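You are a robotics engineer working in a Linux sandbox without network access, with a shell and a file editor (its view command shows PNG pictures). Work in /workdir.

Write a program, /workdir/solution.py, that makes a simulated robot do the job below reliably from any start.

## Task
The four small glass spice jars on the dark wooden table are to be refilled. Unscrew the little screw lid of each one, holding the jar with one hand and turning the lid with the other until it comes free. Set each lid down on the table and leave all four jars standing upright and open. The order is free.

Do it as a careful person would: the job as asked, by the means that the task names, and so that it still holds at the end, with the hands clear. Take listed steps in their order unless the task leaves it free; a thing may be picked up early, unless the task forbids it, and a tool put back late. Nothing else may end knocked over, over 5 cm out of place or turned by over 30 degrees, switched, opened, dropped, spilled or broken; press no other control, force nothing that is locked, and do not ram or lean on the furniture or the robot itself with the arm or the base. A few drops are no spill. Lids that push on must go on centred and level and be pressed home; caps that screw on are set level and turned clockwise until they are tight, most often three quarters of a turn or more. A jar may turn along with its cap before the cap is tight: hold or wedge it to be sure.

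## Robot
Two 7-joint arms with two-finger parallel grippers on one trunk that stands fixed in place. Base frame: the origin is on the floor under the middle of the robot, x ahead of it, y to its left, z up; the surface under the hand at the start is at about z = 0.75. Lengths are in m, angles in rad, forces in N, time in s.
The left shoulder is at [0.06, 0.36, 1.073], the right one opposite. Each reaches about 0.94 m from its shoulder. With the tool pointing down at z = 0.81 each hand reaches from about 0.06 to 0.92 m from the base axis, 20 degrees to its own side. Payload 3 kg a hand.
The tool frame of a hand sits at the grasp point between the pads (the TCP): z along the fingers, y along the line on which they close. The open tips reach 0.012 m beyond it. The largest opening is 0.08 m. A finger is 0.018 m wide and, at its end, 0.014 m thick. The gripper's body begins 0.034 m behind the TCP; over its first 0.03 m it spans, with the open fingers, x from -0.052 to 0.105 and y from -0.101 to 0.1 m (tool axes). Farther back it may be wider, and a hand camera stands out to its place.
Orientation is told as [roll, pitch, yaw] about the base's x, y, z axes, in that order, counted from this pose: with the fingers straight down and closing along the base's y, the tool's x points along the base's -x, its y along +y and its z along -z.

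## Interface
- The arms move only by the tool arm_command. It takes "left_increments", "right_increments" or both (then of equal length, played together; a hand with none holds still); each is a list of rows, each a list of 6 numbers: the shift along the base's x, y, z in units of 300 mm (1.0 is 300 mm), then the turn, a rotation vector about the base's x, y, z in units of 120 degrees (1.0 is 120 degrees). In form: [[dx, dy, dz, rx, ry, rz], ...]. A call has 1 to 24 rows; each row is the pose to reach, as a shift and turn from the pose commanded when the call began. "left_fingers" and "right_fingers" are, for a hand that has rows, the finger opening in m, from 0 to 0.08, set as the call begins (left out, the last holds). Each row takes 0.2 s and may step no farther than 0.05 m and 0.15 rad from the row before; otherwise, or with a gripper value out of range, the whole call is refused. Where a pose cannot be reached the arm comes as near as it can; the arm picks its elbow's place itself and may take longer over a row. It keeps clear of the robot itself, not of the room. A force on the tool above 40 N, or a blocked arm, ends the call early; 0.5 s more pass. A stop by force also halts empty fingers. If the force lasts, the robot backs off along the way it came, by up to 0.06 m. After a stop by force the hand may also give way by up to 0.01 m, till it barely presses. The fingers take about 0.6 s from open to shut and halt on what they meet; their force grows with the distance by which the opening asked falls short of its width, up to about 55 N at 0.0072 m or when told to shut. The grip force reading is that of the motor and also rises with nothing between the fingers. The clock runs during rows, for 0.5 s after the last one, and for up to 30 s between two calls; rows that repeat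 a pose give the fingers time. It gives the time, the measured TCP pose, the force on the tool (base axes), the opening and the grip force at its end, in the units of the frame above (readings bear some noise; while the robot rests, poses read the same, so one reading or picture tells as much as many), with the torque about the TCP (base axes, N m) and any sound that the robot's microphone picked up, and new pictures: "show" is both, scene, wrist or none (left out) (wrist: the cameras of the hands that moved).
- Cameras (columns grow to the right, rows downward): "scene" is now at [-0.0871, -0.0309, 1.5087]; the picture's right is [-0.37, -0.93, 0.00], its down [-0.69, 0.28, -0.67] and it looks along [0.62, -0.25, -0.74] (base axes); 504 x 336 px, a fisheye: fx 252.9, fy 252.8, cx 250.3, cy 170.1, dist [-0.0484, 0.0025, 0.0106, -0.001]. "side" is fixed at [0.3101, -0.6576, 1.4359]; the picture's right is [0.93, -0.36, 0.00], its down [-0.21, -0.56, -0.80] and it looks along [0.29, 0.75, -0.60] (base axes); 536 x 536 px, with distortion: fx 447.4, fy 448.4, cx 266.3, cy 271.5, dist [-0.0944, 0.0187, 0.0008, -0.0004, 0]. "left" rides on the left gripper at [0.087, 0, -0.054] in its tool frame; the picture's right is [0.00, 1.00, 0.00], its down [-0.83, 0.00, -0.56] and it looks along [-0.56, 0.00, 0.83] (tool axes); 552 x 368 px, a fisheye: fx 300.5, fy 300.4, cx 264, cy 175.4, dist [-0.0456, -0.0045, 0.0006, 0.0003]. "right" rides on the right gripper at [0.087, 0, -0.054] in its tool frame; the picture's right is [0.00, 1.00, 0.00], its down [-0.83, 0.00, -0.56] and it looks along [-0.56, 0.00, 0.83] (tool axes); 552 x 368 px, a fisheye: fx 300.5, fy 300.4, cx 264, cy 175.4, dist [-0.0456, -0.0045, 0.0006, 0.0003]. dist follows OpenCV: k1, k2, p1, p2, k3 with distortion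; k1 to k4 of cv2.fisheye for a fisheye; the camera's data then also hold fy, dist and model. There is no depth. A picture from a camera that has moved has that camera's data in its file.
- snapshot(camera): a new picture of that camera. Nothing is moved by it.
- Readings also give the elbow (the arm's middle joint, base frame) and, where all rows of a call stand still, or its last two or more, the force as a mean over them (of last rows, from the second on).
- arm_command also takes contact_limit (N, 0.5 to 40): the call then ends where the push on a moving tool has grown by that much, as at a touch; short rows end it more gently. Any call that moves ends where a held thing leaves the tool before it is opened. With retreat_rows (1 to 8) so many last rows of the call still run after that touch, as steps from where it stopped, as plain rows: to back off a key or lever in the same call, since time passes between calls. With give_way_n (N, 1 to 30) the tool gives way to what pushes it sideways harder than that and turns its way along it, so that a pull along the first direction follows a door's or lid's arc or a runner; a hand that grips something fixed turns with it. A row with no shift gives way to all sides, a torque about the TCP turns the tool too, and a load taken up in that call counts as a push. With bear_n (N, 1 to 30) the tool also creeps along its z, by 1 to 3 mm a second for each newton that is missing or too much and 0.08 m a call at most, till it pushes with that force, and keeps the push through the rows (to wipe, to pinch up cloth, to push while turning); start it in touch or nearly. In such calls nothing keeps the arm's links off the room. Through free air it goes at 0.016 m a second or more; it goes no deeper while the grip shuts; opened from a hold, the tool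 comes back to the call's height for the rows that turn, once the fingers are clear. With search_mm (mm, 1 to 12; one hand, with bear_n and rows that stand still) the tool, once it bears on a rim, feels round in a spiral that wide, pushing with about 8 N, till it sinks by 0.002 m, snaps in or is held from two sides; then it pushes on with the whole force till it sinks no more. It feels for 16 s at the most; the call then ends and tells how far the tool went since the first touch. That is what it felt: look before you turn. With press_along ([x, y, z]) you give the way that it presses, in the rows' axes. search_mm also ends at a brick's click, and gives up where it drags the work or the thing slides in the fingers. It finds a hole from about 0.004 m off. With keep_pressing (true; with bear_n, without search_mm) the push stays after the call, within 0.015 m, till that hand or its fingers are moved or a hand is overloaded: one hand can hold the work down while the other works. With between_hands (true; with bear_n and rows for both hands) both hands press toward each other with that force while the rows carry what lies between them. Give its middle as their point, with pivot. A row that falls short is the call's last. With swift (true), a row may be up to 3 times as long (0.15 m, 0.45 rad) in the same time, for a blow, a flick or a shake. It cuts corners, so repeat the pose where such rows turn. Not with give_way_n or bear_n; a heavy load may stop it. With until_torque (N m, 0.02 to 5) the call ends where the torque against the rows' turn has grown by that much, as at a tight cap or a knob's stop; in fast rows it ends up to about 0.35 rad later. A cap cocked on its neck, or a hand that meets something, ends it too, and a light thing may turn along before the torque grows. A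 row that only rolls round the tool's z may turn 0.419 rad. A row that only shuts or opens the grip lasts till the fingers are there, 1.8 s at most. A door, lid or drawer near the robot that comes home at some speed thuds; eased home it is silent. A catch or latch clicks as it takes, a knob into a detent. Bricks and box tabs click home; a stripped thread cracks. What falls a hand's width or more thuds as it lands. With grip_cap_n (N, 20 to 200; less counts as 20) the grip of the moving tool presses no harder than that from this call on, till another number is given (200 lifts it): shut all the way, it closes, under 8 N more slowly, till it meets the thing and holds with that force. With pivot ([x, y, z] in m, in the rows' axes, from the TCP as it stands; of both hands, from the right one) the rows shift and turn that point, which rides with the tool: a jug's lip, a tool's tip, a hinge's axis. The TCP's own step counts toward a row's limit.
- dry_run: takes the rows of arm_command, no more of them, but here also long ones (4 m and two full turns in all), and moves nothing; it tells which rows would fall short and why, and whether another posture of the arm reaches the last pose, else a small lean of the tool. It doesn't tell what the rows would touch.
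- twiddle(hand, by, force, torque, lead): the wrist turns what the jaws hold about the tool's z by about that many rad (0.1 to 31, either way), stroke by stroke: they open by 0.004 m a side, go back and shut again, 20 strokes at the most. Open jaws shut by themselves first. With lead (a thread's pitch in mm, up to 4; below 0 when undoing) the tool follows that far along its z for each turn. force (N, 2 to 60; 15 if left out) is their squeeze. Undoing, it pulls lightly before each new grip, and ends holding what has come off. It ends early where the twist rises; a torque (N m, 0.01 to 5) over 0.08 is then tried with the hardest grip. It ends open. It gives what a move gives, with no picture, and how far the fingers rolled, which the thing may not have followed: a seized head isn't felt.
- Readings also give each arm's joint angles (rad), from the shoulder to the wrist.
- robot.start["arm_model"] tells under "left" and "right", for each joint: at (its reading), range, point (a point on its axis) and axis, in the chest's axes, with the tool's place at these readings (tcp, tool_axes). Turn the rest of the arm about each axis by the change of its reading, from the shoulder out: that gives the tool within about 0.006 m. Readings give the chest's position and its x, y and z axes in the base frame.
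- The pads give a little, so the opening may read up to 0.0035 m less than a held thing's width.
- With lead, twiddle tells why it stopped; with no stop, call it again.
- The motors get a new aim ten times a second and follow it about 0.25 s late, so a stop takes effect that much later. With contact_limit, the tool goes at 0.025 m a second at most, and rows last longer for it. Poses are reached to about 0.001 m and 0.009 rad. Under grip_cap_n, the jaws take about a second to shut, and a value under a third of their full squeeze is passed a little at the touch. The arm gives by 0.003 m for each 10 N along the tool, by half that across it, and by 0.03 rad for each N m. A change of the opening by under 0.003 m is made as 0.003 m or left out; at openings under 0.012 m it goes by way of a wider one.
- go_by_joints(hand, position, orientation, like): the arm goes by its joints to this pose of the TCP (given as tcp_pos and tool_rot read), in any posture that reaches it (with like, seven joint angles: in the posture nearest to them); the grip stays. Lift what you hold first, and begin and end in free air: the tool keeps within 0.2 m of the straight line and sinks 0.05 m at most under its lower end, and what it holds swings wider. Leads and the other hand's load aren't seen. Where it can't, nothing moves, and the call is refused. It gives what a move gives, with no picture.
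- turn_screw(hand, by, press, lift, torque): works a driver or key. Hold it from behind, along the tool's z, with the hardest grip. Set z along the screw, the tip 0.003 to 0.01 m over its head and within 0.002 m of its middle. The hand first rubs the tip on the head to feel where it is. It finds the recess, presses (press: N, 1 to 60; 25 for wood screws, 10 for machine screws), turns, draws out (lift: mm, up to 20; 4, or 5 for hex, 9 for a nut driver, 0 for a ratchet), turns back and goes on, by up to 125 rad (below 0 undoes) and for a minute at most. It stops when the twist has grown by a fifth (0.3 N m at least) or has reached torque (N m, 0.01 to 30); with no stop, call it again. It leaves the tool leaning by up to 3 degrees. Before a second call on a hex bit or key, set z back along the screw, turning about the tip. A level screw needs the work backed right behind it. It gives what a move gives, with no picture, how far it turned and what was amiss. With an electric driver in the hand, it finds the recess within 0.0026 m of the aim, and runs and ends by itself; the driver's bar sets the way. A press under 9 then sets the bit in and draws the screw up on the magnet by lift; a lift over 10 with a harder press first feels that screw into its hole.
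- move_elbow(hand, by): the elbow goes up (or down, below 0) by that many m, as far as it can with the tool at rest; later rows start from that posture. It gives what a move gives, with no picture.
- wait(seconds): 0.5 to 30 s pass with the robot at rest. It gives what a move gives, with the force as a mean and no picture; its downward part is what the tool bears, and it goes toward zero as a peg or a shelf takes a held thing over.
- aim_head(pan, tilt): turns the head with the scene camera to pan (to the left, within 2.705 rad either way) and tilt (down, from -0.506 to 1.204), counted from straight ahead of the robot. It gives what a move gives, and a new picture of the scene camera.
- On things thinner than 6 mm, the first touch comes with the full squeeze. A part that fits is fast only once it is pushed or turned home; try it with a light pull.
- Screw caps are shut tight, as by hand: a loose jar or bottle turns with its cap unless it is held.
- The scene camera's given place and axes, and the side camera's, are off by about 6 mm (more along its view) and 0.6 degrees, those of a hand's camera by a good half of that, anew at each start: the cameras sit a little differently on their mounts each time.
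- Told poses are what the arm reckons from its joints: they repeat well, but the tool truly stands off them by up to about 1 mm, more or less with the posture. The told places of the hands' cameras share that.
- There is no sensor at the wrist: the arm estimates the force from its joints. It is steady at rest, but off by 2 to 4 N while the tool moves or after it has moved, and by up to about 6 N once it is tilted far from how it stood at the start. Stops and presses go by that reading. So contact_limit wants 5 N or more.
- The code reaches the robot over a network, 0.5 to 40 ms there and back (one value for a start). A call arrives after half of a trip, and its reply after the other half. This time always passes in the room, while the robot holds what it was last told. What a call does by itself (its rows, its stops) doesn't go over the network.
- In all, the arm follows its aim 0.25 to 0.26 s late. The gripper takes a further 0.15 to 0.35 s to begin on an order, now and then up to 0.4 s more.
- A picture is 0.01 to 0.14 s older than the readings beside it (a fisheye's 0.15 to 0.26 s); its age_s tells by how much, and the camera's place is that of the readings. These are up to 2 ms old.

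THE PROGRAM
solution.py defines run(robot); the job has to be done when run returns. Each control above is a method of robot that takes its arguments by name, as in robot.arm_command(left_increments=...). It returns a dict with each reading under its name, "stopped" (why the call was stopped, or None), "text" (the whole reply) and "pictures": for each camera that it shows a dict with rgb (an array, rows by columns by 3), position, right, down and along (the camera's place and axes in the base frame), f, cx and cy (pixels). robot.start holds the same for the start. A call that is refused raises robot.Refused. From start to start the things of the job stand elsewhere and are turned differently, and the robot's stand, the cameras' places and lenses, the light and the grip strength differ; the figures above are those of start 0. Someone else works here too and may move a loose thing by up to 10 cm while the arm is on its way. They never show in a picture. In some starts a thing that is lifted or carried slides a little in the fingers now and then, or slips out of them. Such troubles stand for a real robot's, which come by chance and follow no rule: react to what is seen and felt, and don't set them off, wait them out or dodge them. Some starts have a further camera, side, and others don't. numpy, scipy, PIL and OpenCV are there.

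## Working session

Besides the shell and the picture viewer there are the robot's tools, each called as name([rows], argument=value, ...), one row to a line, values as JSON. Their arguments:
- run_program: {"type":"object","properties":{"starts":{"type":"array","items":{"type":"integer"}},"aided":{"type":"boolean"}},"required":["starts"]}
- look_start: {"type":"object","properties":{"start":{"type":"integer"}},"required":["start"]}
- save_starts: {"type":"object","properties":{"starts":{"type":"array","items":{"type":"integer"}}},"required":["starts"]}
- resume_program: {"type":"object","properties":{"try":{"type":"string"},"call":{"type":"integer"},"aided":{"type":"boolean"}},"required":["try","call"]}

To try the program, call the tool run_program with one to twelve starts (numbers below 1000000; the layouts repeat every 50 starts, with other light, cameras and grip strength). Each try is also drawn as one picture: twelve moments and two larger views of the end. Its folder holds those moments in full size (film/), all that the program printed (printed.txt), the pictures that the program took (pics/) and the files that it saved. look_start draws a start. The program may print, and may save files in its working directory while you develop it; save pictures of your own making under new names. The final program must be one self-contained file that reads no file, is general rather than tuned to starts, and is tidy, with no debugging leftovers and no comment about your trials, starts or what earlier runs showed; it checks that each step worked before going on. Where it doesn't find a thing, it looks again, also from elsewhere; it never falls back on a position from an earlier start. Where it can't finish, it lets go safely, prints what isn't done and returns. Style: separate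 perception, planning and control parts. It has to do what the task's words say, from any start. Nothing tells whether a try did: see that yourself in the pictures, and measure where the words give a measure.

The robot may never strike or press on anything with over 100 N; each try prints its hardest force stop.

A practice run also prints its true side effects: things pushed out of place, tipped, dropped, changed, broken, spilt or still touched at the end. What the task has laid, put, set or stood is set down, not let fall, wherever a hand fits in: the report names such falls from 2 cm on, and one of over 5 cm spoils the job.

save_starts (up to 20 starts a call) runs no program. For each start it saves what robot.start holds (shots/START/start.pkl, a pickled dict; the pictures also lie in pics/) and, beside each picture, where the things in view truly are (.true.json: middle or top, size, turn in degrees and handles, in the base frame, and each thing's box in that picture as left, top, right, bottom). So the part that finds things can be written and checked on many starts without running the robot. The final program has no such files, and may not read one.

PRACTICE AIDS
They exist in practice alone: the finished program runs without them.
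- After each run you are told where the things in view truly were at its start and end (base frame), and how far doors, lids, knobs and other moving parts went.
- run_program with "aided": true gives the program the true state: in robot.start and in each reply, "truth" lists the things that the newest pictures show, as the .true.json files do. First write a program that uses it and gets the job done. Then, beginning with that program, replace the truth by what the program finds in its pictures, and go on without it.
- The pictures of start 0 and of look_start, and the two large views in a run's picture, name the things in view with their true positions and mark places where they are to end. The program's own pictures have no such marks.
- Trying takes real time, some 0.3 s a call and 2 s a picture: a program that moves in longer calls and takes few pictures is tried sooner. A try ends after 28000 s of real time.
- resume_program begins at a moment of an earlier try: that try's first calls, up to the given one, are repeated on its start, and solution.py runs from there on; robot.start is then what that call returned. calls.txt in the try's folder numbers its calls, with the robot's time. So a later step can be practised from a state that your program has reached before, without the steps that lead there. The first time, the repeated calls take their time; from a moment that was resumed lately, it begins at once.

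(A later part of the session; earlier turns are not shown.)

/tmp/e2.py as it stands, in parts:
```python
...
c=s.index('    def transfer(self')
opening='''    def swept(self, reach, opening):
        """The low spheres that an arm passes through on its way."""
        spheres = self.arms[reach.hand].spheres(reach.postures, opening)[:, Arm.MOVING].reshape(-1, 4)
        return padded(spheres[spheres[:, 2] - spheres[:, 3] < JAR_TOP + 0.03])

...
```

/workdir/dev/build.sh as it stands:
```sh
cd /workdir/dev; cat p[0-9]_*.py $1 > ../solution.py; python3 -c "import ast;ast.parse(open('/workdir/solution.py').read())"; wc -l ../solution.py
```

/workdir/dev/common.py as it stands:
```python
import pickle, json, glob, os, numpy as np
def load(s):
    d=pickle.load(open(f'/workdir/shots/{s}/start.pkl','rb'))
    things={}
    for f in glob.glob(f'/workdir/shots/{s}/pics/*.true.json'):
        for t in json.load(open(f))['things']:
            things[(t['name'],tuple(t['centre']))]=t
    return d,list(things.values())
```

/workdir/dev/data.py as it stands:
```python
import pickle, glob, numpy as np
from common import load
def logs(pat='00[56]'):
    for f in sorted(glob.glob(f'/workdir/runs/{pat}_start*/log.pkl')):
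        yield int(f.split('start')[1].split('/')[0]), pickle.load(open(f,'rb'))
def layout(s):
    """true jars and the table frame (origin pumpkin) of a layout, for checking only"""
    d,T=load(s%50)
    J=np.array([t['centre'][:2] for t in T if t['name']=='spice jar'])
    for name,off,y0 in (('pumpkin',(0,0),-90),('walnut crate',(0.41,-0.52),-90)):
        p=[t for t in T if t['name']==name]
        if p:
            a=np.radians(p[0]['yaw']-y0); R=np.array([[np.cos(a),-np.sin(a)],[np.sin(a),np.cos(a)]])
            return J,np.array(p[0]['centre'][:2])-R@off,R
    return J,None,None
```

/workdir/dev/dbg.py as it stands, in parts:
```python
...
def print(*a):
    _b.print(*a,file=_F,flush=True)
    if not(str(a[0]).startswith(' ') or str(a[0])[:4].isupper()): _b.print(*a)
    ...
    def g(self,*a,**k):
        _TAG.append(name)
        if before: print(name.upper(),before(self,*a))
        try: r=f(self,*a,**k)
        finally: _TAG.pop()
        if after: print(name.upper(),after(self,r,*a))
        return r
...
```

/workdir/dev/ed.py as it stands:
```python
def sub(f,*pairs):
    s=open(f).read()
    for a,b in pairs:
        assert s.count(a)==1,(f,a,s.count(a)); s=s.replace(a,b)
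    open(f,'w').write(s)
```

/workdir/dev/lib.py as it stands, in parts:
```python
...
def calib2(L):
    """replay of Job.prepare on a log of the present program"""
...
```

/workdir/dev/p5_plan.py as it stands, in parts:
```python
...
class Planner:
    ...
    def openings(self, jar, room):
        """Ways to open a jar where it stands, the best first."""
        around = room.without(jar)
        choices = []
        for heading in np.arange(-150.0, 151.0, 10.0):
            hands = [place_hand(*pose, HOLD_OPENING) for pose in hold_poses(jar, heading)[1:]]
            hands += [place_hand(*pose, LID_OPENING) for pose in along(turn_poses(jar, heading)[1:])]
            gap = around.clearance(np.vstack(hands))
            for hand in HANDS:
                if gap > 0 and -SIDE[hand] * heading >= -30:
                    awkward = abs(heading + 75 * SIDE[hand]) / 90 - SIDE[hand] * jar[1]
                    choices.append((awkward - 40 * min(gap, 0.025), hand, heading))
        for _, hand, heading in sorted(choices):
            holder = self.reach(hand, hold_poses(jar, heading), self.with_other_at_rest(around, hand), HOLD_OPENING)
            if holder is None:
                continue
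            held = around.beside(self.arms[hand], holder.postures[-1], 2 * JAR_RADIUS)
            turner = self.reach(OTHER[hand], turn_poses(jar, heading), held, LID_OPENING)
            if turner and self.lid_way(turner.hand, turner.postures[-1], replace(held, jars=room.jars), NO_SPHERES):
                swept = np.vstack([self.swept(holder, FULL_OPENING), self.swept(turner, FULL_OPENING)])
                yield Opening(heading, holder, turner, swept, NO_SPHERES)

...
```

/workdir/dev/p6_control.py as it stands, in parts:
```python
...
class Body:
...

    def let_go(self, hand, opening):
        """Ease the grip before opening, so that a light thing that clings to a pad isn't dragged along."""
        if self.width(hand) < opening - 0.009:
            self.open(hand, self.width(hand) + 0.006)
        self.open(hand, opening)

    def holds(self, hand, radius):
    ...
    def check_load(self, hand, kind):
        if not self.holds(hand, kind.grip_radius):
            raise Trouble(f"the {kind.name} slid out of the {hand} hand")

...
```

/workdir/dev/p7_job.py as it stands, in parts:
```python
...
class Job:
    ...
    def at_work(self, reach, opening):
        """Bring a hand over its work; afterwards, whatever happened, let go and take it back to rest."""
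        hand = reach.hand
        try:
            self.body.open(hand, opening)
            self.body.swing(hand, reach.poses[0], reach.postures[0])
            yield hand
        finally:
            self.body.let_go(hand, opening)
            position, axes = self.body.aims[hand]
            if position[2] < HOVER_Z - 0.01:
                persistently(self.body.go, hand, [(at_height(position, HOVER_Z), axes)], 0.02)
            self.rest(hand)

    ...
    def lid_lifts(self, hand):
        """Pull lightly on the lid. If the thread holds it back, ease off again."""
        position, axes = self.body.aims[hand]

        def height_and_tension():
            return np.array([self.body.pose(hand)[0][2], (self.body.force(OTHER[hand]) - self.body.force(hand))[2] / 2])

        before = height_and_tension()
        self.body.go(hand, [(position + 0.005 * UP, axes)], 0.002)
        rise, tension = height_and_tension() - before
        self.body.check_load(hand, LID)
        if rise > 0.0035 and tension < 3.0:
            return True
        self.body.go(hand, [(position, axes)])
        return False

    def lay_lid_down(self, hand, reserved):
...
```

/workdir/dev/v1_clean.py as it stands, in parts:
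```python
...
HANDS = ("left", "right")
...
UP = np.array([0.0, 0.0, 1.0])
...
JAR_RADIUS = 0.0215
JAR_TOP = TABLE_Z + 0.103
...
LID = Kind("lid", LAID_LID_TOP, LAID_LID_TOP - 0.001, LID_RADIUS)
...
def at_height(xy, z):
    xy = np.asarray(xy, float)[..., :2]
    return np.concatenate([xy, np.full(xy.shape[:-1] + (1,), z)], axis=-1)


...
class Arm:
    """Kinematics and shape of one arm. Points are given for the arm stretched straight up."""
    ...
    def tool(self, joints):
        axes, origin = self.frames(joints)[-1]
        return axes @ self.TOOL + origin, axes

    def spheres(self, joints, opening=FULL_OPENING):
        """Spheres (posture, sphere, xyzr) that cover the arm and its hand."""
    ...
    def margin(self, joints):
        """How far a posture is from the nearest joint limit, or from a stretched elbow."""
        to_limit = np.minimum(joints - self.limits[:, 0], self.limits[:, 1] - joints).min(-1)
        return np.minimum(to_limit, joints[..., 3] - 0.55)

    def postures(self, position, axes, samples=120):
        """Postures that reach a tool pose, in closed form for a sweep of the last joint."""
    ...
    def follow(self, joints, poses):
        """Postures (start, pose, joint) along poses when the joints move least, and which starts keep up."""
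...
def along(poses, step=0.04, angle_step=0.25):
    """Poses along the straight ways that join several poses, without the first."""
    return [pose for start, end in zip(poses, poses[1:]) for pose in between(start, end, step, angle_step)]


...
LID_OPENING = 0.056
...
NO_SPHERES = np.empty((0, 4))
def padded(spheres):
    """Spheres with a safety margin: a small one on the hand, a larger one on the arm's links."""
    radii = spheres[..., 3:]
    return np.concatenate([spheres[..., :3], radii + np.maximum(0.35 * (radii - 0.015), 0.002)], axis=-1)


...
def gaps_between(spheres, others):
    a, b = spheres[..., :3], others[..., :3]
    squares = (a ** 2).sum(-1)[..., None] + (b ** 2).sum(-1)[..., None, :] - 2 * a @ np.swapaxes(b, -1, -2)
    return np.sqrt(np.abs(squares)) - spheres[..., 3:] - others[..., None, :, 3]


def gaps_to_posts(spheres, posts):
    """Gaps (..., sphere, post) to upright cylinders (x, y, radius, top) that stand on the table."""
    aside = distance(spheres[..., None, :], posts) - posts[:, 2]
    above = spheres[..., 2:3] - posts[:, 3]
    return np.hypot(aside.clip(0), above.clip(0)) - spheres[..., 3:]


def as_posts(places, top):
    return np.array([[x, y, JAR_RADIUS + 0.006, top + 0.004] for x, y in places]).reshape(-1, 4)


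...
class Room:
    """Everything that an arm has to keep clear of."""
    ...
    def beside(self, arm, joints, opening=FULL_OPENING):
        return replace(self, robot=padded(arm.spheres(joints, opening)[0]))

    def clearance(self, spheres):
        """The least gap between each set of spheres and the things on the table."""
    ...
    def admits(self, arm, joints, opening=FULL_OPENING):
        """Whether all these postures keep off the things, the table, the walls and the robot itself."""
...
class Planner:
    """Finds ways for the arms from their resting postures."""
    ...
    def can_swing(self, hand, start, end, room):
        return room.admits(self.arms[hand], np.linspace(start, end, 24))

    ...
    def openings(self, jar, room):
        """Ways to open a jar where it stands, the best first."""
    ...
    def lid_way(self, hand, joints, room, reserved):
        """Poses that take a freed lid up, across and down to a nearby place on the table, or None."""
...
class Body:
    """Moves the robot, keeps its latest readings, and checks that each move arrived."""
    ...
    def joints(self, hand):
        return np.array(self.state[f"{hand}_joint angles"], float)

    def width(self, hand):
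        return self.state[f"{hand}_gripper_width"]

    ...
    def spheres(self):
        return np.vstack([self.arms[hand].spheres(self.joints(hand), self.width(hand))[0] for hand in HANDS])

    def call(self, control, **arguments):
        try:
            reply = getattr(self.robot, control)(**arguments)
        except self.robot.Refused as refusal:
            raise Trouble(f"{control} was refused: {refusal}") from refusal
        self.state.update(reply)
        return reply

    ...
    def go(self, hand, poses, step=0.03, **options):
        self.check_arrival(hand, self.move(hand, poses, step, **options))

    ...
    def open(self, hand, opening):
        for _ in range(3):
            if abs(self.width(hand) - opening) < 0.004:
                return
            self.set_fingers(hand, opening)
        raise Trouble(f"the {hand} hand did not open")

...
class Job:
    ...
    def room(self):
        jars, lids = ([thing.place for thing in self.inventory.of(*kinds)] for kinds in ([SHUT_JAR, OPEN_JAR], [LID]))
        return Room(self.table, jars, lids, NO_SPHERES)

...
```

```bash
cd /workdir/runs; grep " 12[2-6]\.[0-9] s" 020_start307/calls.txt; awk '/OPEN_JAR \[0.386/{f=1} f{print} /SURVEY/{if(f)exit}' 016_start117/trace.txt | grep -v "LID_LIFTS\|lid_lifts\|unscrew" | cut -c1-170 | tail -9; cd ../dev; cat > e8.py <<'EOF'

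def run(robot):
    b=Body(robot); h='left'
    def show(tag):
        r=b.call('snapshot',camera=h)
        print(tag,b.state['time'],b.state[h+'_tcp_pos'],b.width(h),b.state[h+'_force'],[(t['centre'],t['tilt']) for t in r['truth'] if t['name']=='spice jar' and t['centre'][0]<0.4])
    show('held')
    b.open(h,b.width(h)+0.006); show('eased')
    b.open(h,0.07); show('open')
    p,a=b.aims[h]
    b.go(h,[(p+0.02*UP,a)],0.02); show('up2')
    b.go(h,[(at_height(p,1.0),a)],0.02); show('up')
EOF
sh build.sh e8.py
```

```text
82 122.0 s go_by_joints
83 123.1 s arm_command
84 124.2 s arm_command
85 126.7 s arm_command
    t=317.6 open_jar arm l p=[0.4601, 0.2598, 0.7641] F=[-0.2, -2.8, -1.8] Tz=0.1 w=0.0559 oF=[-2.2, 2.2, -0.7] ow=0.0422  
    t=320.5 open_jar arm l p=[0.4603, 0.2602, 1.0001] F=[-1.4, -3.4, -3.1] Tz=0.16 w=0.0559 oF=[-1.8, 2.3, -1.4] ow=0.0422  
    t=323.6 rest go_ l p=[0.3995, 0.3303, 1.23] F=[0.3, -2.4, -0.3] Tz=0.01 w=0.0559 oF=[-1.2, 2.6, -0.5] ow=0.0422  
    t=325.0 open_jar arm r p=[0.3848, 0.2053, 0.8131] F=[-1.7, 2.1, 0.4] Tz=-0.02 w=0.0483 oF=[0.3, -2.4, -0.4] ow=0.0559  
    t=326.3 open_jar arm r p=[0.3848, 0.2053, 0.8131] F=[-1.5, 1.6, 0.3] Tz=-0.03 w=0.0703 oF=[0.3, -2.4, -0.4] ow=0.0559  
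    t=328.8 open_jar arm r p=[0.3849, 0.2046, 0.9993] F=[-1.3, 1.9, 1.6] Tz=-0.25 w=0.0703 oF=[0.4, -2.3, -0.5] ow=0.0559  
    t=332.6 rest go_ r p=[0.3996, -0.3299, 1.2298] F=[-0.5, -1.0, -1.6] Tz=0.02 w=0.0703 oF=[0.5, -0.9, -1.0] ow=0.0559  
    truth [('s', [0.379, 0.214, 0.8], 0), ('s', [0.598, 0.035, 0.8], 0), ('s', [0.505, 0.18, 0.8], 0), ('s', [0.679, -0.162, 0.8], 0), ('l', [0.505, 0.18, 0.844], 0)]
SURVEY t=334 P[[0.42, 0.54, 0.12]] S[0.504, 0.18]3:2.02 S[0.597, 0.035]3:1.98 O[0.679, -0.162]3:1.23 O[0.378, 0.215]3:1.15 L[0.539, -0.221]3:1.99 L[0.459, 0.261]2:0.49
1591 ../solution.py
```

resume_program(try="020_start307", call=82, aided=true)

```text
start 307: the program ran to its end; ended at 127 s after 9 calls; force stops 0; side effects: none; picture: runs/021_start307/film.png
truly, at the start (base frame, m): spice jar middle [0.494, -0.224, 0.8], turned 105.0 degrees; spice jar middle [0.36, -0.099, 0.8], turned -22.0 degrees; spice jar middle [0.523, 0.164, 0.8], turned -139.0 degrees; spice jar middle [0.673, -0.088, 0.8], turned 169.0 degrees; lid middle [0.523, 0.164, 0.844], turned -139.0 degrees; lid middle [0.494, -0.224, 0.844], turned 105.0 degrees; lid middle [0.673, -0.088, 0.844], turned 169.0 degrees; quince middle [0.825, 0.292, 0.795], turned -172.0 degrees; lid middle [0.36, -0.099, 0.844], turned -22.0 degrees; pumpkin middle [0.476, 0.528, 0.837], turned -89.0 degrees; quince middle [0.822, 0.388, 0.797], turned -155.0 degrees; walnut middle [0.854, 0.077, 0.771], turned -77.0 degrees; walnut middle [0.835, 0.035, 0.772], turned -96.0 degrees; walnut middle [0.897, 0.122, 0.772], turned 70.0 degrees; quince middle [0.918, 0.293, 0.797], turned -20.0 degrees; walnut middle [0.876, 0.033, 0.771], turned -169.0 degrees
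truly, at the end (base frame, m): spice jar middle [0.494, -0.224, 0.8], turned 105.0 degrees; spice jar middle [0.349, -0.098, 0.8], turned -16.0 degrees; spice jar middle [0.523, 0.164, 0.8], turned -139.0 degrees; spice jar middle [0.673, -0.088, 0.8], turned 169.0 degrees; lid middle [0.494, -0.224, 0.844], turned 105.0 degrees; lid middle [0.541, -0.159, 0.759], turned -23.0 degrees; lid middle [0.523, 0.164, 0.844], turned -139.0 degrees; lid middle [0.673, -0.088, 0.844], turned 169.0 degrees
held 122.0 [0.3597, -0.0982, 0.8134] 0.0423 [0.5, 0.0, -1.2] [([0.36, -0.099, 0.8], 1)]
eased 123.1 [0.3596, -0.0981, 0.8136] 0.0484 [0.4, -0.7, -1.5] [([0.357, -0.099, 0.8], 2)]
open 124.2 [0.3596, -0.0981, 0.8136] 0.0703 [0.6, -1.1, -2.2] [([0.349, -0.097, 0.8], 1)]
up2 125.1 [0.3599, -0.0983, 0.8332] 0.0703 [2.0, 0.8, -2.3] [([0.349, -0.098, 0.8], 0)]
up 127.5 [0.3597, -0.0987, 0.9999] 0.0703 [1.0, 0.1, -0.9] [([0.349, -0.098, 0.8], 0)]
```

```bash
cd /workdir/dev; cat > e8.py <<'EOF'

def run(robot):
    b=Body(robot); h='left'
    def show(tag):
        r=b.call('snapshot',camera=h)
        print(tag,b.state['time'],b.state[h+'_tcp_pos'],b.width(h),b.state[h+'_force'],[(t['centre'],t['tilt']) for t in r['truth'] if t['name']=='spice jar' and t['centre'][0]<0.4])
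    show('held')
    b.open(h,b.width(h)+0.006); show('eased')
    b.open(h,0.056); show('open')
    p,a=b.aims[h]
    for dz in (0.004,0.01,0.02):
        b.go(h,[(p+dz*UP,a)],0.02); show('up')
    b.go(h,[(at_height(p,1.0),a)],0.02); show('up')
EOF
sh build.sh e8.py
```

```text
1592 ../solution.py
```

resume_program(try="020_start307", call=82, aided=true)

```text
start 307: the program ran to its end; ended at 129 s after 13 calls; force stops 0; side effects: none; picture: runs/022_start307/film.png
truly, at the start (base frame, m): spice jar middle [0.494, -0.224, 0.8], turned 105.0 degrees; spice jar middle [0.36, -0.099, 0.8], turned -22.0 degrees; spice jar middle [0.523, 0.164, 0.8], turned -139.0 degrees; spice jar middle [0.673, -0.088, 0.8], turned 169.0 degrees; lid middle [0.523, 0.164, 0.844], turned -139.0 degrees; lid middle [0.494, -0.224, 0.844], turned 105.0 degrees; lid middle [0.673, -0.088, 0.844], turned 169.0 degrees; quince middle [0.825, 0.292, 0.795], turned -172.0 degrees; lid middle [0.36, -0.099, 0.844], turned -22.0 degrees; pumpkin middle [0.476, 0.528, 0.837], turned -89.0 degrees; quince middle [0.822, 0.388, 0.797], turned -155.0 degrees; walnut middle [0.854, 0.077, 0.771], turned -77.0 degrees; walnut middle [0.835, 0.035, 0.772], turned -96.0 degrees; walnut middle [0.897, 0.122, 0.772], turned 70.0 degrees; quince middle [0.918, 0.293, 0.797], turned -20.0 degrees; walnut middle [0.876, 0.033, 0.771], turned -169.0 degrees
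truly, at the end (base frame, m): spice jar middle [0.494, -0.224, 0.8], turned 105.0 degrees; spice jar middle [0.353, -0.098, 0.8], turned -19.0 degrees; spice jar middle [0.523, 0.164, 0.8], turned -139.0 degrees; spice jar middle [0.673, -0.088, 0.8], turned 169.0 degrees; lid middle [0.494, -0.224, 0.844], turned 105.0 degrees; lid middle [0.541, -0.159, 0.759], turned -23.0 degrees; lid middle [0.523, 0.164, 0.844], turned -139.0 degrees; lid middle [0.673, -0.088, 0.844], turned 169.0 degrees
held 122.0 [0.3597, -0.0982, 0.8134] 0.0423 [0.5, 0.0, -1.2] [([0.36, -0.099, 0.8], 1)]
eased 123.1 [0.3596, -0.0981, 0.8136] 0.0484 [0.3, -0.7, -1.4] [([0.357, -0.099, 0.8], 2)]
open 124.2 [0.3596, -0.0981, 0.8136] 0.0563 [0.6, -1.1, -2.2] [([0.353, -0.098, 0.8], 0)]
up 124.9 [0.3595, -0.0983, 0.8178] 0.0563 [1.0, -0.1, -1.2] [([0.353, -0.098, 0.8], 0)]
up 125.7 [0.3598, -0.0979, 0.8235] 0.0564 [-0.1, -1.2, -0.7] [([0.353, -0.098, 0.8], 0)]
up 126.4 [0.3594, -0.0979, 0.833] 0.0563 [0.3, -0.5, 0.2] [([0.353, -0.098, 0.8], 0)]
up 128.7 [0.3595, -0.0982, 1.0004] 0.0563 [0.3, 1.8, -2.1] [([0.353, -0.098, 0.8], 0)]
```

```bash
cd /workdir/dev; grep " 447.0 s" ../runs/019_start42/calls.txt; cat > e8.py <<'EOF'

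def run(robot):
    b=Body(robot)
    print([b.joints(h).tolist() for h in HANDS])
EOF
sh build.sh e8.py; cat lib.py
```

```text
277 447.0 s arm_command
1583 ../solution.py
import glob
for _f in sorted(glob.glob('/workdir/dev/p[0-9]*_*.py')): exec(compile(open(_f).read(),_f,'exec'))
from data import *
from common import load
_d0=load(0)[0]; ARMS={h:Arm(_d0,h) for h in HANDS}
def views_of(state,pictures):
    S=np.vstack([ARMS[h].spheres(state[h+'_joint angles'],state[h+'_gripper_width'])[0] for h in HANDS])
    return [View(c,p,S) for c,p in pictures.items() if c!='side']
def all_sets():
    import os
    for s in sorted(int(x) for x in os.listdir('/workdir/shots')):
        d,T=load(s); yield s,'start',views_of(d,d['pictures'])
    for s,L in logs():
        for l in L[1:]: yield s,l['tag'],views_of(l['state'],l['pictures'])
def calib(L):
    V=[views_of(l['state'],l['pictures'])[0] for l in L[:9]]; T=Table(V[:3]); tr=[t for t in find_things(V[:3],T,0.04) if t[0].top==JAR_TOP]
    for v in V[3:]:
        for t in tr:
            g=Grid.around(t[0].place(),0.06,0.0015); S=sight_lids(v,JAR_TOP,g,distance(g.points,t[0].place())<0.03)
            if S and distance(v.position,t[0].place())<0.12: t.append(S[0])
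    K=Calibration(); K.learn(tr); return K,T
def calib2(L):
    """replay of Job.prepare on a log of the present program"""
    K=Calibration(); T=None; i=0
    def vw(l):
        v=views_of(l['state'],l['pictures'])[0]; v.correct(K.errors[v.camera]); return v
    for h in HANDS:
        V=[]
        while L[i]['tag']=='survey': V.append(vw(L[i])); i+=1
        T=T or Table(V[:3]); tr=[t for t in find_things(V,T,K.tolerance()) if t[0].top==JAR_TOP][:4]
        while L[i]['tag']=='sight':
            v=vw(L[i]); p=np.array(L[i]['state'][v.camera+'_tcp_pos'][:2]); i+=1
            t=min(tr,key=lambda t:distance(t[0].place(),p)); s=sight_again(v,JAR_TOP,p,0.018)
            if s: t.append(s)
        K.learn(tr)
    return K,T,vw,i
def true_jars(l): return np.array([t['centre'][:2] for t in l['truth'] if t['name']=='spice jar']).reshape(-1,2)
```

resume_program(try="019_start42", call=277)

```text
start 42: the program ran to its end; ended at 447 s after 0 calls; force stops 1, the hardest at 40 N; side effects: spice jar was pushed out of place; spice jar is still touched; spice jar/cap is still touched; picture: runs/023_start42/film.png
truly, at the start (base frame, m): spice jar middle [0.567, 0.319, 0.8], turned -152.0 degrees; spice jar middle [0.557, -0.163, 0.8], turned 90.0 degrees; spice jar middle [0.487, -0.005, 0.8], turned -46.0 degrees; spice jar middle [0.714, -0.222, 0.8], turned 102.0 degrees; lid middle [0.567, 0.319, 0.844], turned -152.0 degrees; lid middle [0.557, -0.163, 0.844], turned 90.0 degrees; lid middle [0.714, -0.222, 0.844], turned 102.0 degrees; pumpkin middle [0.556, 0.469, 0.837], turned -94.0 degrees; lid middle [0.487, -0.005, 0.844], turned -46.0 degrees; quince middle [0.887, 0.298, 0.797], turned -161.0 degrees; quince middle [0.882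, 0.202, 0.795], turned -177.0 degrees; quince middle [0.895, 0.392, 0.797], turned -59.0 degrees; walnut middle [0.869, -0.184, 0.771], turned 25.0 degrees; walnut middle [0.86, -0.137, 0.771], turned 176.0 degrees; quince crate middle [0.938, 0.342, 0.8], turned -94.0 degrees; quince middle [0.902, 0.489, 0.797], turned 113.0 degrees
truly, at the end (base frame, m): spice jar middle [0.6, 0.158, 0.8], turned -145.0 degrees; spice jar middle [0.557, -0.163, 0.8], turned 91.0 degrees; spice jar middle [0.487, -0.005, 0.8], turned -46.0 degrees; spice jar middle [0.702, -0.194, 0.8], turned 100.0 degrees; lid middle [0.556, -0.162, 0.853], turned 50.0 degrees; lid middle [0.657, -0.259, 0.759], turned 21.0 degrees; lid middle [0.579, 0.002, 0.759], turned -86.0 degrees; walnut middle [0.86, -0.137, 0.771], turned 176.0 degrees; walnut middle [0.869, -0.184, 0.771], turned 25.0 degrees; walnut middle [0.867, -0.055, 0.772], turned -102.0 degrees; walnut middle [0.899, -0.11, 0.771], turned 25.0 degrees; walnut middle [0.915, -0.157, 0.771], turned -175.0 degrees; walnut middle [0.891, -0.015, 0.771], turned -82.0 degrees; walnut middle [0.909, -0.06, 0.771], turned -175.0 degrees; walnut crate middle [0.928, -0.078, 0.785], turned -94.0 degrees; walnut middle [0.946, -0.124, 0.771], turned 13.0 degrees
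[[0.243, 0.819, 0.611, 1.702, -0.443, 0.518, -0.398], [-2.192, -0.888, 2.386, 2.436, 2.567, 1.881, 0.45]]
```

```bash
cd /workdir/dev; cat > t_42.py <<'EOF'
from lib import *
import pickle
L=pickle.load(open('../runs/019_start42/log.pkl','rb'))
K,T,vw,i=calib2(L)
P=Planner(ARMS,{h:np.array(L[0]['state'][h+'_joint angles']) for h in HANDS})
ql,qr=map(np.array,[[0.243, 0.819, 0.611, 1.702, -0.443, 0.518, -0.398], [-2.192, -0.888, 2.386, 2.436, 2.567, 1.881, 0.45]])
jars=list(map(np.array,[[0.487,-0.003],[0.5565,-0.162],[0.702,-0.193],[0.599,0.158]])); lids=list(map(np.array,[[0.657,-0.259],[0.643,0.222],[0.578,0.002]]))
R0=Room(T,jars,lids,NO_SPHERES); R=R0.beside(ARMS['right'],qr,2*JAR_RADIUS)
A=ARMS['left']; print(A.limits.tolist(),A.margin(ql),R.admits(A,ql[None],LID_OPENING))
o=next(P.openings(jars[1],R0)); print(o.heading,o.turner.postures[[0,-1]].round(2),A.margin(o.turner.postures).round(2))
print(P.lid_way('left',ql,R,NO_SPHERES))
EOF
python3 t_42.py
```

```text
[[-2.86234, 2.86234], [-1.72788, 1.72788], [-2.86234, 2.86234], [0.10472, 3.03687], [-2.86234, 2.86234], [-0.57596, 3.12414], [-3.64774, 2.07694]] 0.9088800000000001 False
60.0 [[ 0.08  0.95  1.02  1.21 -0.47  1.44 -1.82]
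 [ 0.23  0.84  0.63  1.69 -0.49  0.52 -0.37]] [0.66 0.69 0.71 0.66 0.63 0.59 0.63 0.67 0.72 0.78 0.83 0.89]
None
```

```bash
cd /workdir/dev; cat >> t_42.py <<'EOF'
for q,hq in ((ql,qr),(o.turner.postures[-1],o.holder.postures[-1]),(ql,o.holder.postures[-1])):
    R=R0.beside(ARMS['right'],hq,2*JAR_RADIUS)
    s=A.spheres(q,LID_OPENING); mv=padded(s[:,Arm.MOVING]); g=gaps_between(mv,R.robot)[0]
    k=np.unravel_index(g.argmin(),g.shape)
    gp=gaps_to_posts(mv,as_posts(jars,JAR_TOP))[0]
    print(R.clearance(s[:,Arm.MOVING]),gp.min(0).round(4),gp.argmin(0),g.min(),k,mv[0,k[0]].round(3),R.robot[k[1]].round(3),gaps_between(s[:, Arm.WRIST_AND_HAND], s[:, Arm.UPPER_ARM]).min())
print(o.holder.postures[-1].round(2))
EOF
python3 t_42.py | tail -4
```

```text
[-0.00730491] [ 0.0334 -0.0073  0.0534  0.1752] [53 80 64 53] 0.009626680299657256 (np.int64(47), np.int64(60)) [ 0.559 -0.183  0.917  0.019] [ 0.524 -0.218  0.908  0.022] 0.3151989675205974
[-0.00648744] [ 0.0304 -0.0065  0.0498  0.1739] [53 80 64 53] 0.007208373311974006 (np.int64(65), np.int64(74)) [ 0.523 -0.169  0.847  0.013] [ 0.516 -0.161  0.814  0.015] 0.3149710855398134
[-0.00730491] [ 0.0334 -0.0073  0.0534  0.1752] [53 80 64 53] 0.009377277287612243 (np.int64(47), np.int64(60)) [ 0.559 -0.183  0.917  0.019] [ 0.524 -0.218  0.908  0.022] 0.3151989675205974
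[-2.19 -0.89  2.38  2.44  2.57  1.88  0.45]
```

```bash
cd /workdir/dev; cat >> t_42.py <<'EOF'
print('----')
def cf(self,hand,joints,poses,room):
    arm=self.arms[hand]; (position,),(axes,)=arm.tool(joints)
    (path,),(ku,)=arm.follow(joints,along([(position,axes)]+poses))
    s=arm.spheres(path,LID_OPENING); mv=padded(s[:,Arm.MOVING]); g=gaps_between(mv,room.robot); c=room.clearance(s[:,Arm.MOVING])
    N[0]+=1
    if N[0]<14: print(poses[2][0].round(2),ku,arm.margin(path).min().round(2),'clear',c.min().round(4),c.argmin(),'robot',g.min().round(4),[int(x) for x in np.unravel_index(g.argmin(),g.shape)],self.can_swing(hand,path[-1],self.resting[hand],room))
    return False
N=[0]; Planner.can_follow=cf
R=R0.beside(ARMS['right'],qr,2*JAR_RADIUS); P.lid_way('left',ql,R,NO_SPHERES); print(N)
N=[8]; P.lid_way('left',o.turner.postures[-1],R,NO_SPHERES)
EOF
python3 t_42.py | sed -n '/----/,$p'
```

```text
----
[ 0.6  -0.1   0.78] True 0.78 clear 0.0132 1 robot -0.0006 [0, 17, 16] True
[ 0.6  -0.1   0.78] True 0.63 clear 0.0086 6 robot -0.0006 [0, 17, 16] True
[ 0.64 -0.1   0.78] True 0.7 clear 0.0106 6 robot -0.0006 [0, 17, 16] True
[ 0.64 -0.1   0.78] True 0.55 clear 0.0132 1 robot -0.0006 [0, 17, 16] True
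[ 0.62 -0.06  0.78] True 0.79 clear 0.0095 7 robot -0.0006 [0, 17, 16] True
[ 0.68 -0.1   0.78] True 0.61 clear 0.0132 1 robot -0.0006 [0, 17, 16] True
[ 0.68 -0.12  0.78] True 0.36 clear 0.0132 1 robot -0.0006 [0, 17, 16] True
[ 0.66 -0.06  0.78] True 0.71 clear 0.0132 1 robot -0.0006 [0, 17, 16] True
[ 0.64 -0.06  0.78] True 0.61 clear 0.0132 1 robot -0.0006 [0, 17, 16] True
[ 0.66 -0.06  0.78] True 0.83 clear 0.0104 7 robot -0.0006 [0, 17, 16] True
[ 0.64 -0.06  0.78] True 0.48 clear 0.0117 9 robot -0.0006 [0, 17, 16] True
[ 0.68 -0.08  0.78] True 0.48 clear 0.0132 1 robot -0.0006 [0, 17, 16] True
[ 0.7  -0.12  0.78] True 0.63 clear 0.0114 5 robot -0.0006 [0, 17, 16] True
[54]
[ 0.6  -0.1   0.78] True 0.77 clear 0.0131 1 robot 0.0018 [0, 17, 16] True
[ 0.6  -0.1   0.78] True 0.62 clear 0.0083 6 robot 0.0018 [0, 17, 16] True
[ 0.64 -0.1   0.78] True 0.69 clear 0.0101 6 robot 0.0018 [0, 17, 16] True
[ 0.64 -0.1   0.78] True 0.54 clear 0.0131 1 robot 0.0018 [0, 17, 16] True
[ 0.62 -0.06  0.78] True 0.78 clear 0.0099 7 robot 0.0018 [0, 17, 16] True
```

```bash
cd /workdir/dev; cat tp.sh; cat t_plan.py | head -50; cat > /tmp/e.py <<'EOF'
from ed import sub
sub('p5_plan.py',('''            if turner and self.lid_way(turner.hand, turner.postures[-1], replace(held, jars=room.jars), NO_SPHERES):
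''','''            with_slack = replace(room, robot=held.robot + [0, 0, 0, 0.004])
            if turner and self.lid_way(turner.hand, turner.postures[-1], with_slack, NO_SPHERES):
'''))
sub('p6_control.py',('''    def let_go(self, hand, opening):
        """Ease the grip before opening, so that a light thing that clings to a pad isn't dragged along."""
        if self.width(hand) < opening - 0.009:
            self.open(hand, self.width(hand) + 0.006)
        self.open(hand, opening)
''','''    def let_go(self, hand):
        """Open in two stages and no wider than needed, so that a thing that clings to a pad is hardly dragged."""
        if self.width(hand) < LID_OPENING - 0.009:
            self.open(hand, self.width(hand) + 0.006)
        self.open(hand, max(self.width(hand), LID_OPENING))
'''))
sub('p7_job.py',('self.body.let_go(hand, opening)','self.body.let_go(hand)'),
('''        """Pull lightly on the lid. If the thread holds it back, ease off again."""''',
 '''        """Pull lightly on the lid, and a little farther if it follows. If the thread holds it back, ease off."""'''),
('''        self.body.go(hand, [(position + 0.005 * UP, axes)], 0.002)
        rise, tension = height_and_tension() - before
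        self.body.check_load(hand, LID)
        if rise > 0.0035 and tension < 3.0:
            return True
        self.body.go(hand, [(position, axes)])
        return False
''','''        for pull in (0.005, 0.008):
            self.body.go(hand, [(position + pull * UP, axes)], 0.002)
            rise, tension = height_and_tension() - before
            self.body.check_load(hand, LID)
            if rise < pull - 0.0025 or tension > 3.2:
                self.body.go(hand, [(position, axes)])
                return False
        return True
'''))
EOF
PYTHONPATH=. python3 /tmp/e.py; time sh tp.sh | cut -c1-150
```

```text
export OMP_NUM_THREADS=1 OPENBLAS_NUM_THREADS=1; (timeout 560 python3 t_plan.py 0 20 $1 > /tmp/a.txt 2>&1 & timeout 560 python3 t_plan.py 20 40 $1 > /tmp/b.txt 2>&1; wait); cat /tmp/a.txt /tmp/b.txt | sed -E 's/o[0-9][lr]-?[0-9]+ d[0-9]+( \|)? ?//g' | grep -v '^[0-9]* 4 [0-9]*s *$' | grep -v frame
from lib import *
import time,sys
def fake_table(o,R):
    T=Table.__new__(Table); T.grid=Grid((0.1, -0.75), (1.25, 0.9), 0.005); P=(T.grid.points-o)@R
    T.from_edge=np.minimum.reduce([P[...,0]+0.16,P[...,1]+0.82,0.18-P[...,1]])
    cr=((np.abs(P-[0.39,-0.1])<[0.145,0.21]).all(-1))|((np.abs(P-[0.41,-0.52])<[0.1,0.14]).all(-1))|(P[...,0]>0.64)
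    T.from_crates=ndimage.distance_transform_edt(~cr)*0.005; T.pumpkin=np.array([[*o,0.112,PUMPKIN_TOP]]); return T
REST={h:(np.array([0.40,SIDE[h]*0.33,1.23]),attitude(-18*SIDE[h])) for h in HANDS}
def rest_joints(d):
    out={}
    for h in HANDS:
        q=np.array(d[h+'_joint angles']); p,a=ARMS[h].tool(q); out[h]=ARMS[h].follow(q,between((p[0],a[0]),REST[h]))[0][0,-1]
    return out
if __name__=='__main__':
  for s in range(int(sys.argv[1]),int(sys.argv[2])):
    J,o,R=layout(s)
    if o is None: print(s,'no frame'); continue
    t0=time.time(); P=Planner(ARMS,rest_joints(load(s)[0])); T=fake_table(o,R); things=[Thing(SHUT_JAR,j) for j in J]; out=[]
    for it in range(16):
        room=Room(T,[t.place for t in things if t.kind is not LID],[t.place for t in things if t.kind is LID],NO_SPHERES)
        st=next(P.steps(things,room),None)
        if st is None: break
        t,p=st
        if isinstance(p,Transfer):
            t.moves.append(p); t.moved_at=it; t.place=p.route[-1]
            out.append('%s%d%s %.0f%s'%('M' if t.kind is SHUT_JAR else 'B',things.index(t),p.reach.hand[0],1000*distance(t.place,t.home),'' if p.lift==LOW_LIFT else ' LIFT %s'%p.lift)); continue
        way=P.lid_way(p.turner.hand,p.turner.postures[-1],room.beside(ARMS[p.holder.hand],p.holder.postures[-1],0.043),p.reserved)
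        if way is None: out.append('NOWAY'); break
        things.append(Thing(LID,way[-1][0][:2],set_down=True)); t.kind=OPEN_JAR
        out.append('o%d%s%d d%.0f'%(things.index(t),p.holder.hand[0],p.heading,100*distance(way[-1][0],t.place)))
    bad=[str(t) for t in things if t.kind is SHUT_JAR or t.is_away()]
    print(s,len(J),' | '.join(out),'%.0fs'%(time.time()-t0),bad or '',flush=True)
0 4 M3r 147 | B3r 0 6s 
4 4 M2l 169 | B2l 0 10s 
8 4 M2l 172 | M1l 342 | B1l 7 | B2l 0 9s 
9 4 M0l 127 | M3r 30 | B0r 7 20s 
10 4 M3l 296 | B3l 10 11s 
11 4 M3r 323 | B3r 0 5s 
12 4 M2l 498 | B2l 0 6s 
13 4 M2l 110 | B2l 0 5s 
14 4 M0l 142 | M2l 177 | M1r 123 | B1r 0 | B2r 0 | B0l 0 12s 
15 4 M0l 30 | M3l 136 | M1l 30 | B3l 0 9s 
16 4 M2l 213 | B2l 7 4s 
17 4 M0l 477 | M3l 191 | B3l 0 | B0r 0 15s 
18 4 M3l 353 | M2l 501 | B3l 0 | B2r 22 16s 
19 4 M3r 246 | B3r 22 5s 
22 4 M2l 339 | M3r 392 | B3r 7 | B2l 22 9s 
24 4 M3r 94 | M0l 30 | B3r 0 7s 
25 4 M2l 127 | B2l 14 7s 
26 4 M2r 308 | M3r 453 | B3r 7 | B2r 0 43s 
27 4 M2l 133 | B2l 14 6s 
28 4 M3r 353 | B3r 14 14s 
29 4 M3l 198 | B3l 0 5s 
30 4 M2l 371 | M3r 191 | B3r 0 | B2l 7 9s 
31 4 M0l 398 | B0l 0 13s 
32 4 M2l 97 | B2l 0 10s 
33 4 M3r 235 | B3l 0 7s 
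34 4 M2l 272 | M3l 415 | M1r 330 | B1r 0 | B3l 7 | B2l 0 LIFT 0.032 10s 
36 4 M3r 30 | M2l 85 | M1r 159 | B1l 0 | B2l 0 12s 
38 4 M2l 122 | B2r 0 5s 
39 4 M3r 115 | M2l 132 | B2l 0 | B3r 0 7s 
real	2m53.344s
user	5m4.037s
sys	0m7.406s
```

```bash
cd /workdir/dev; sh build.sh dbg.py
```

```text
1626 ../solution.py
```

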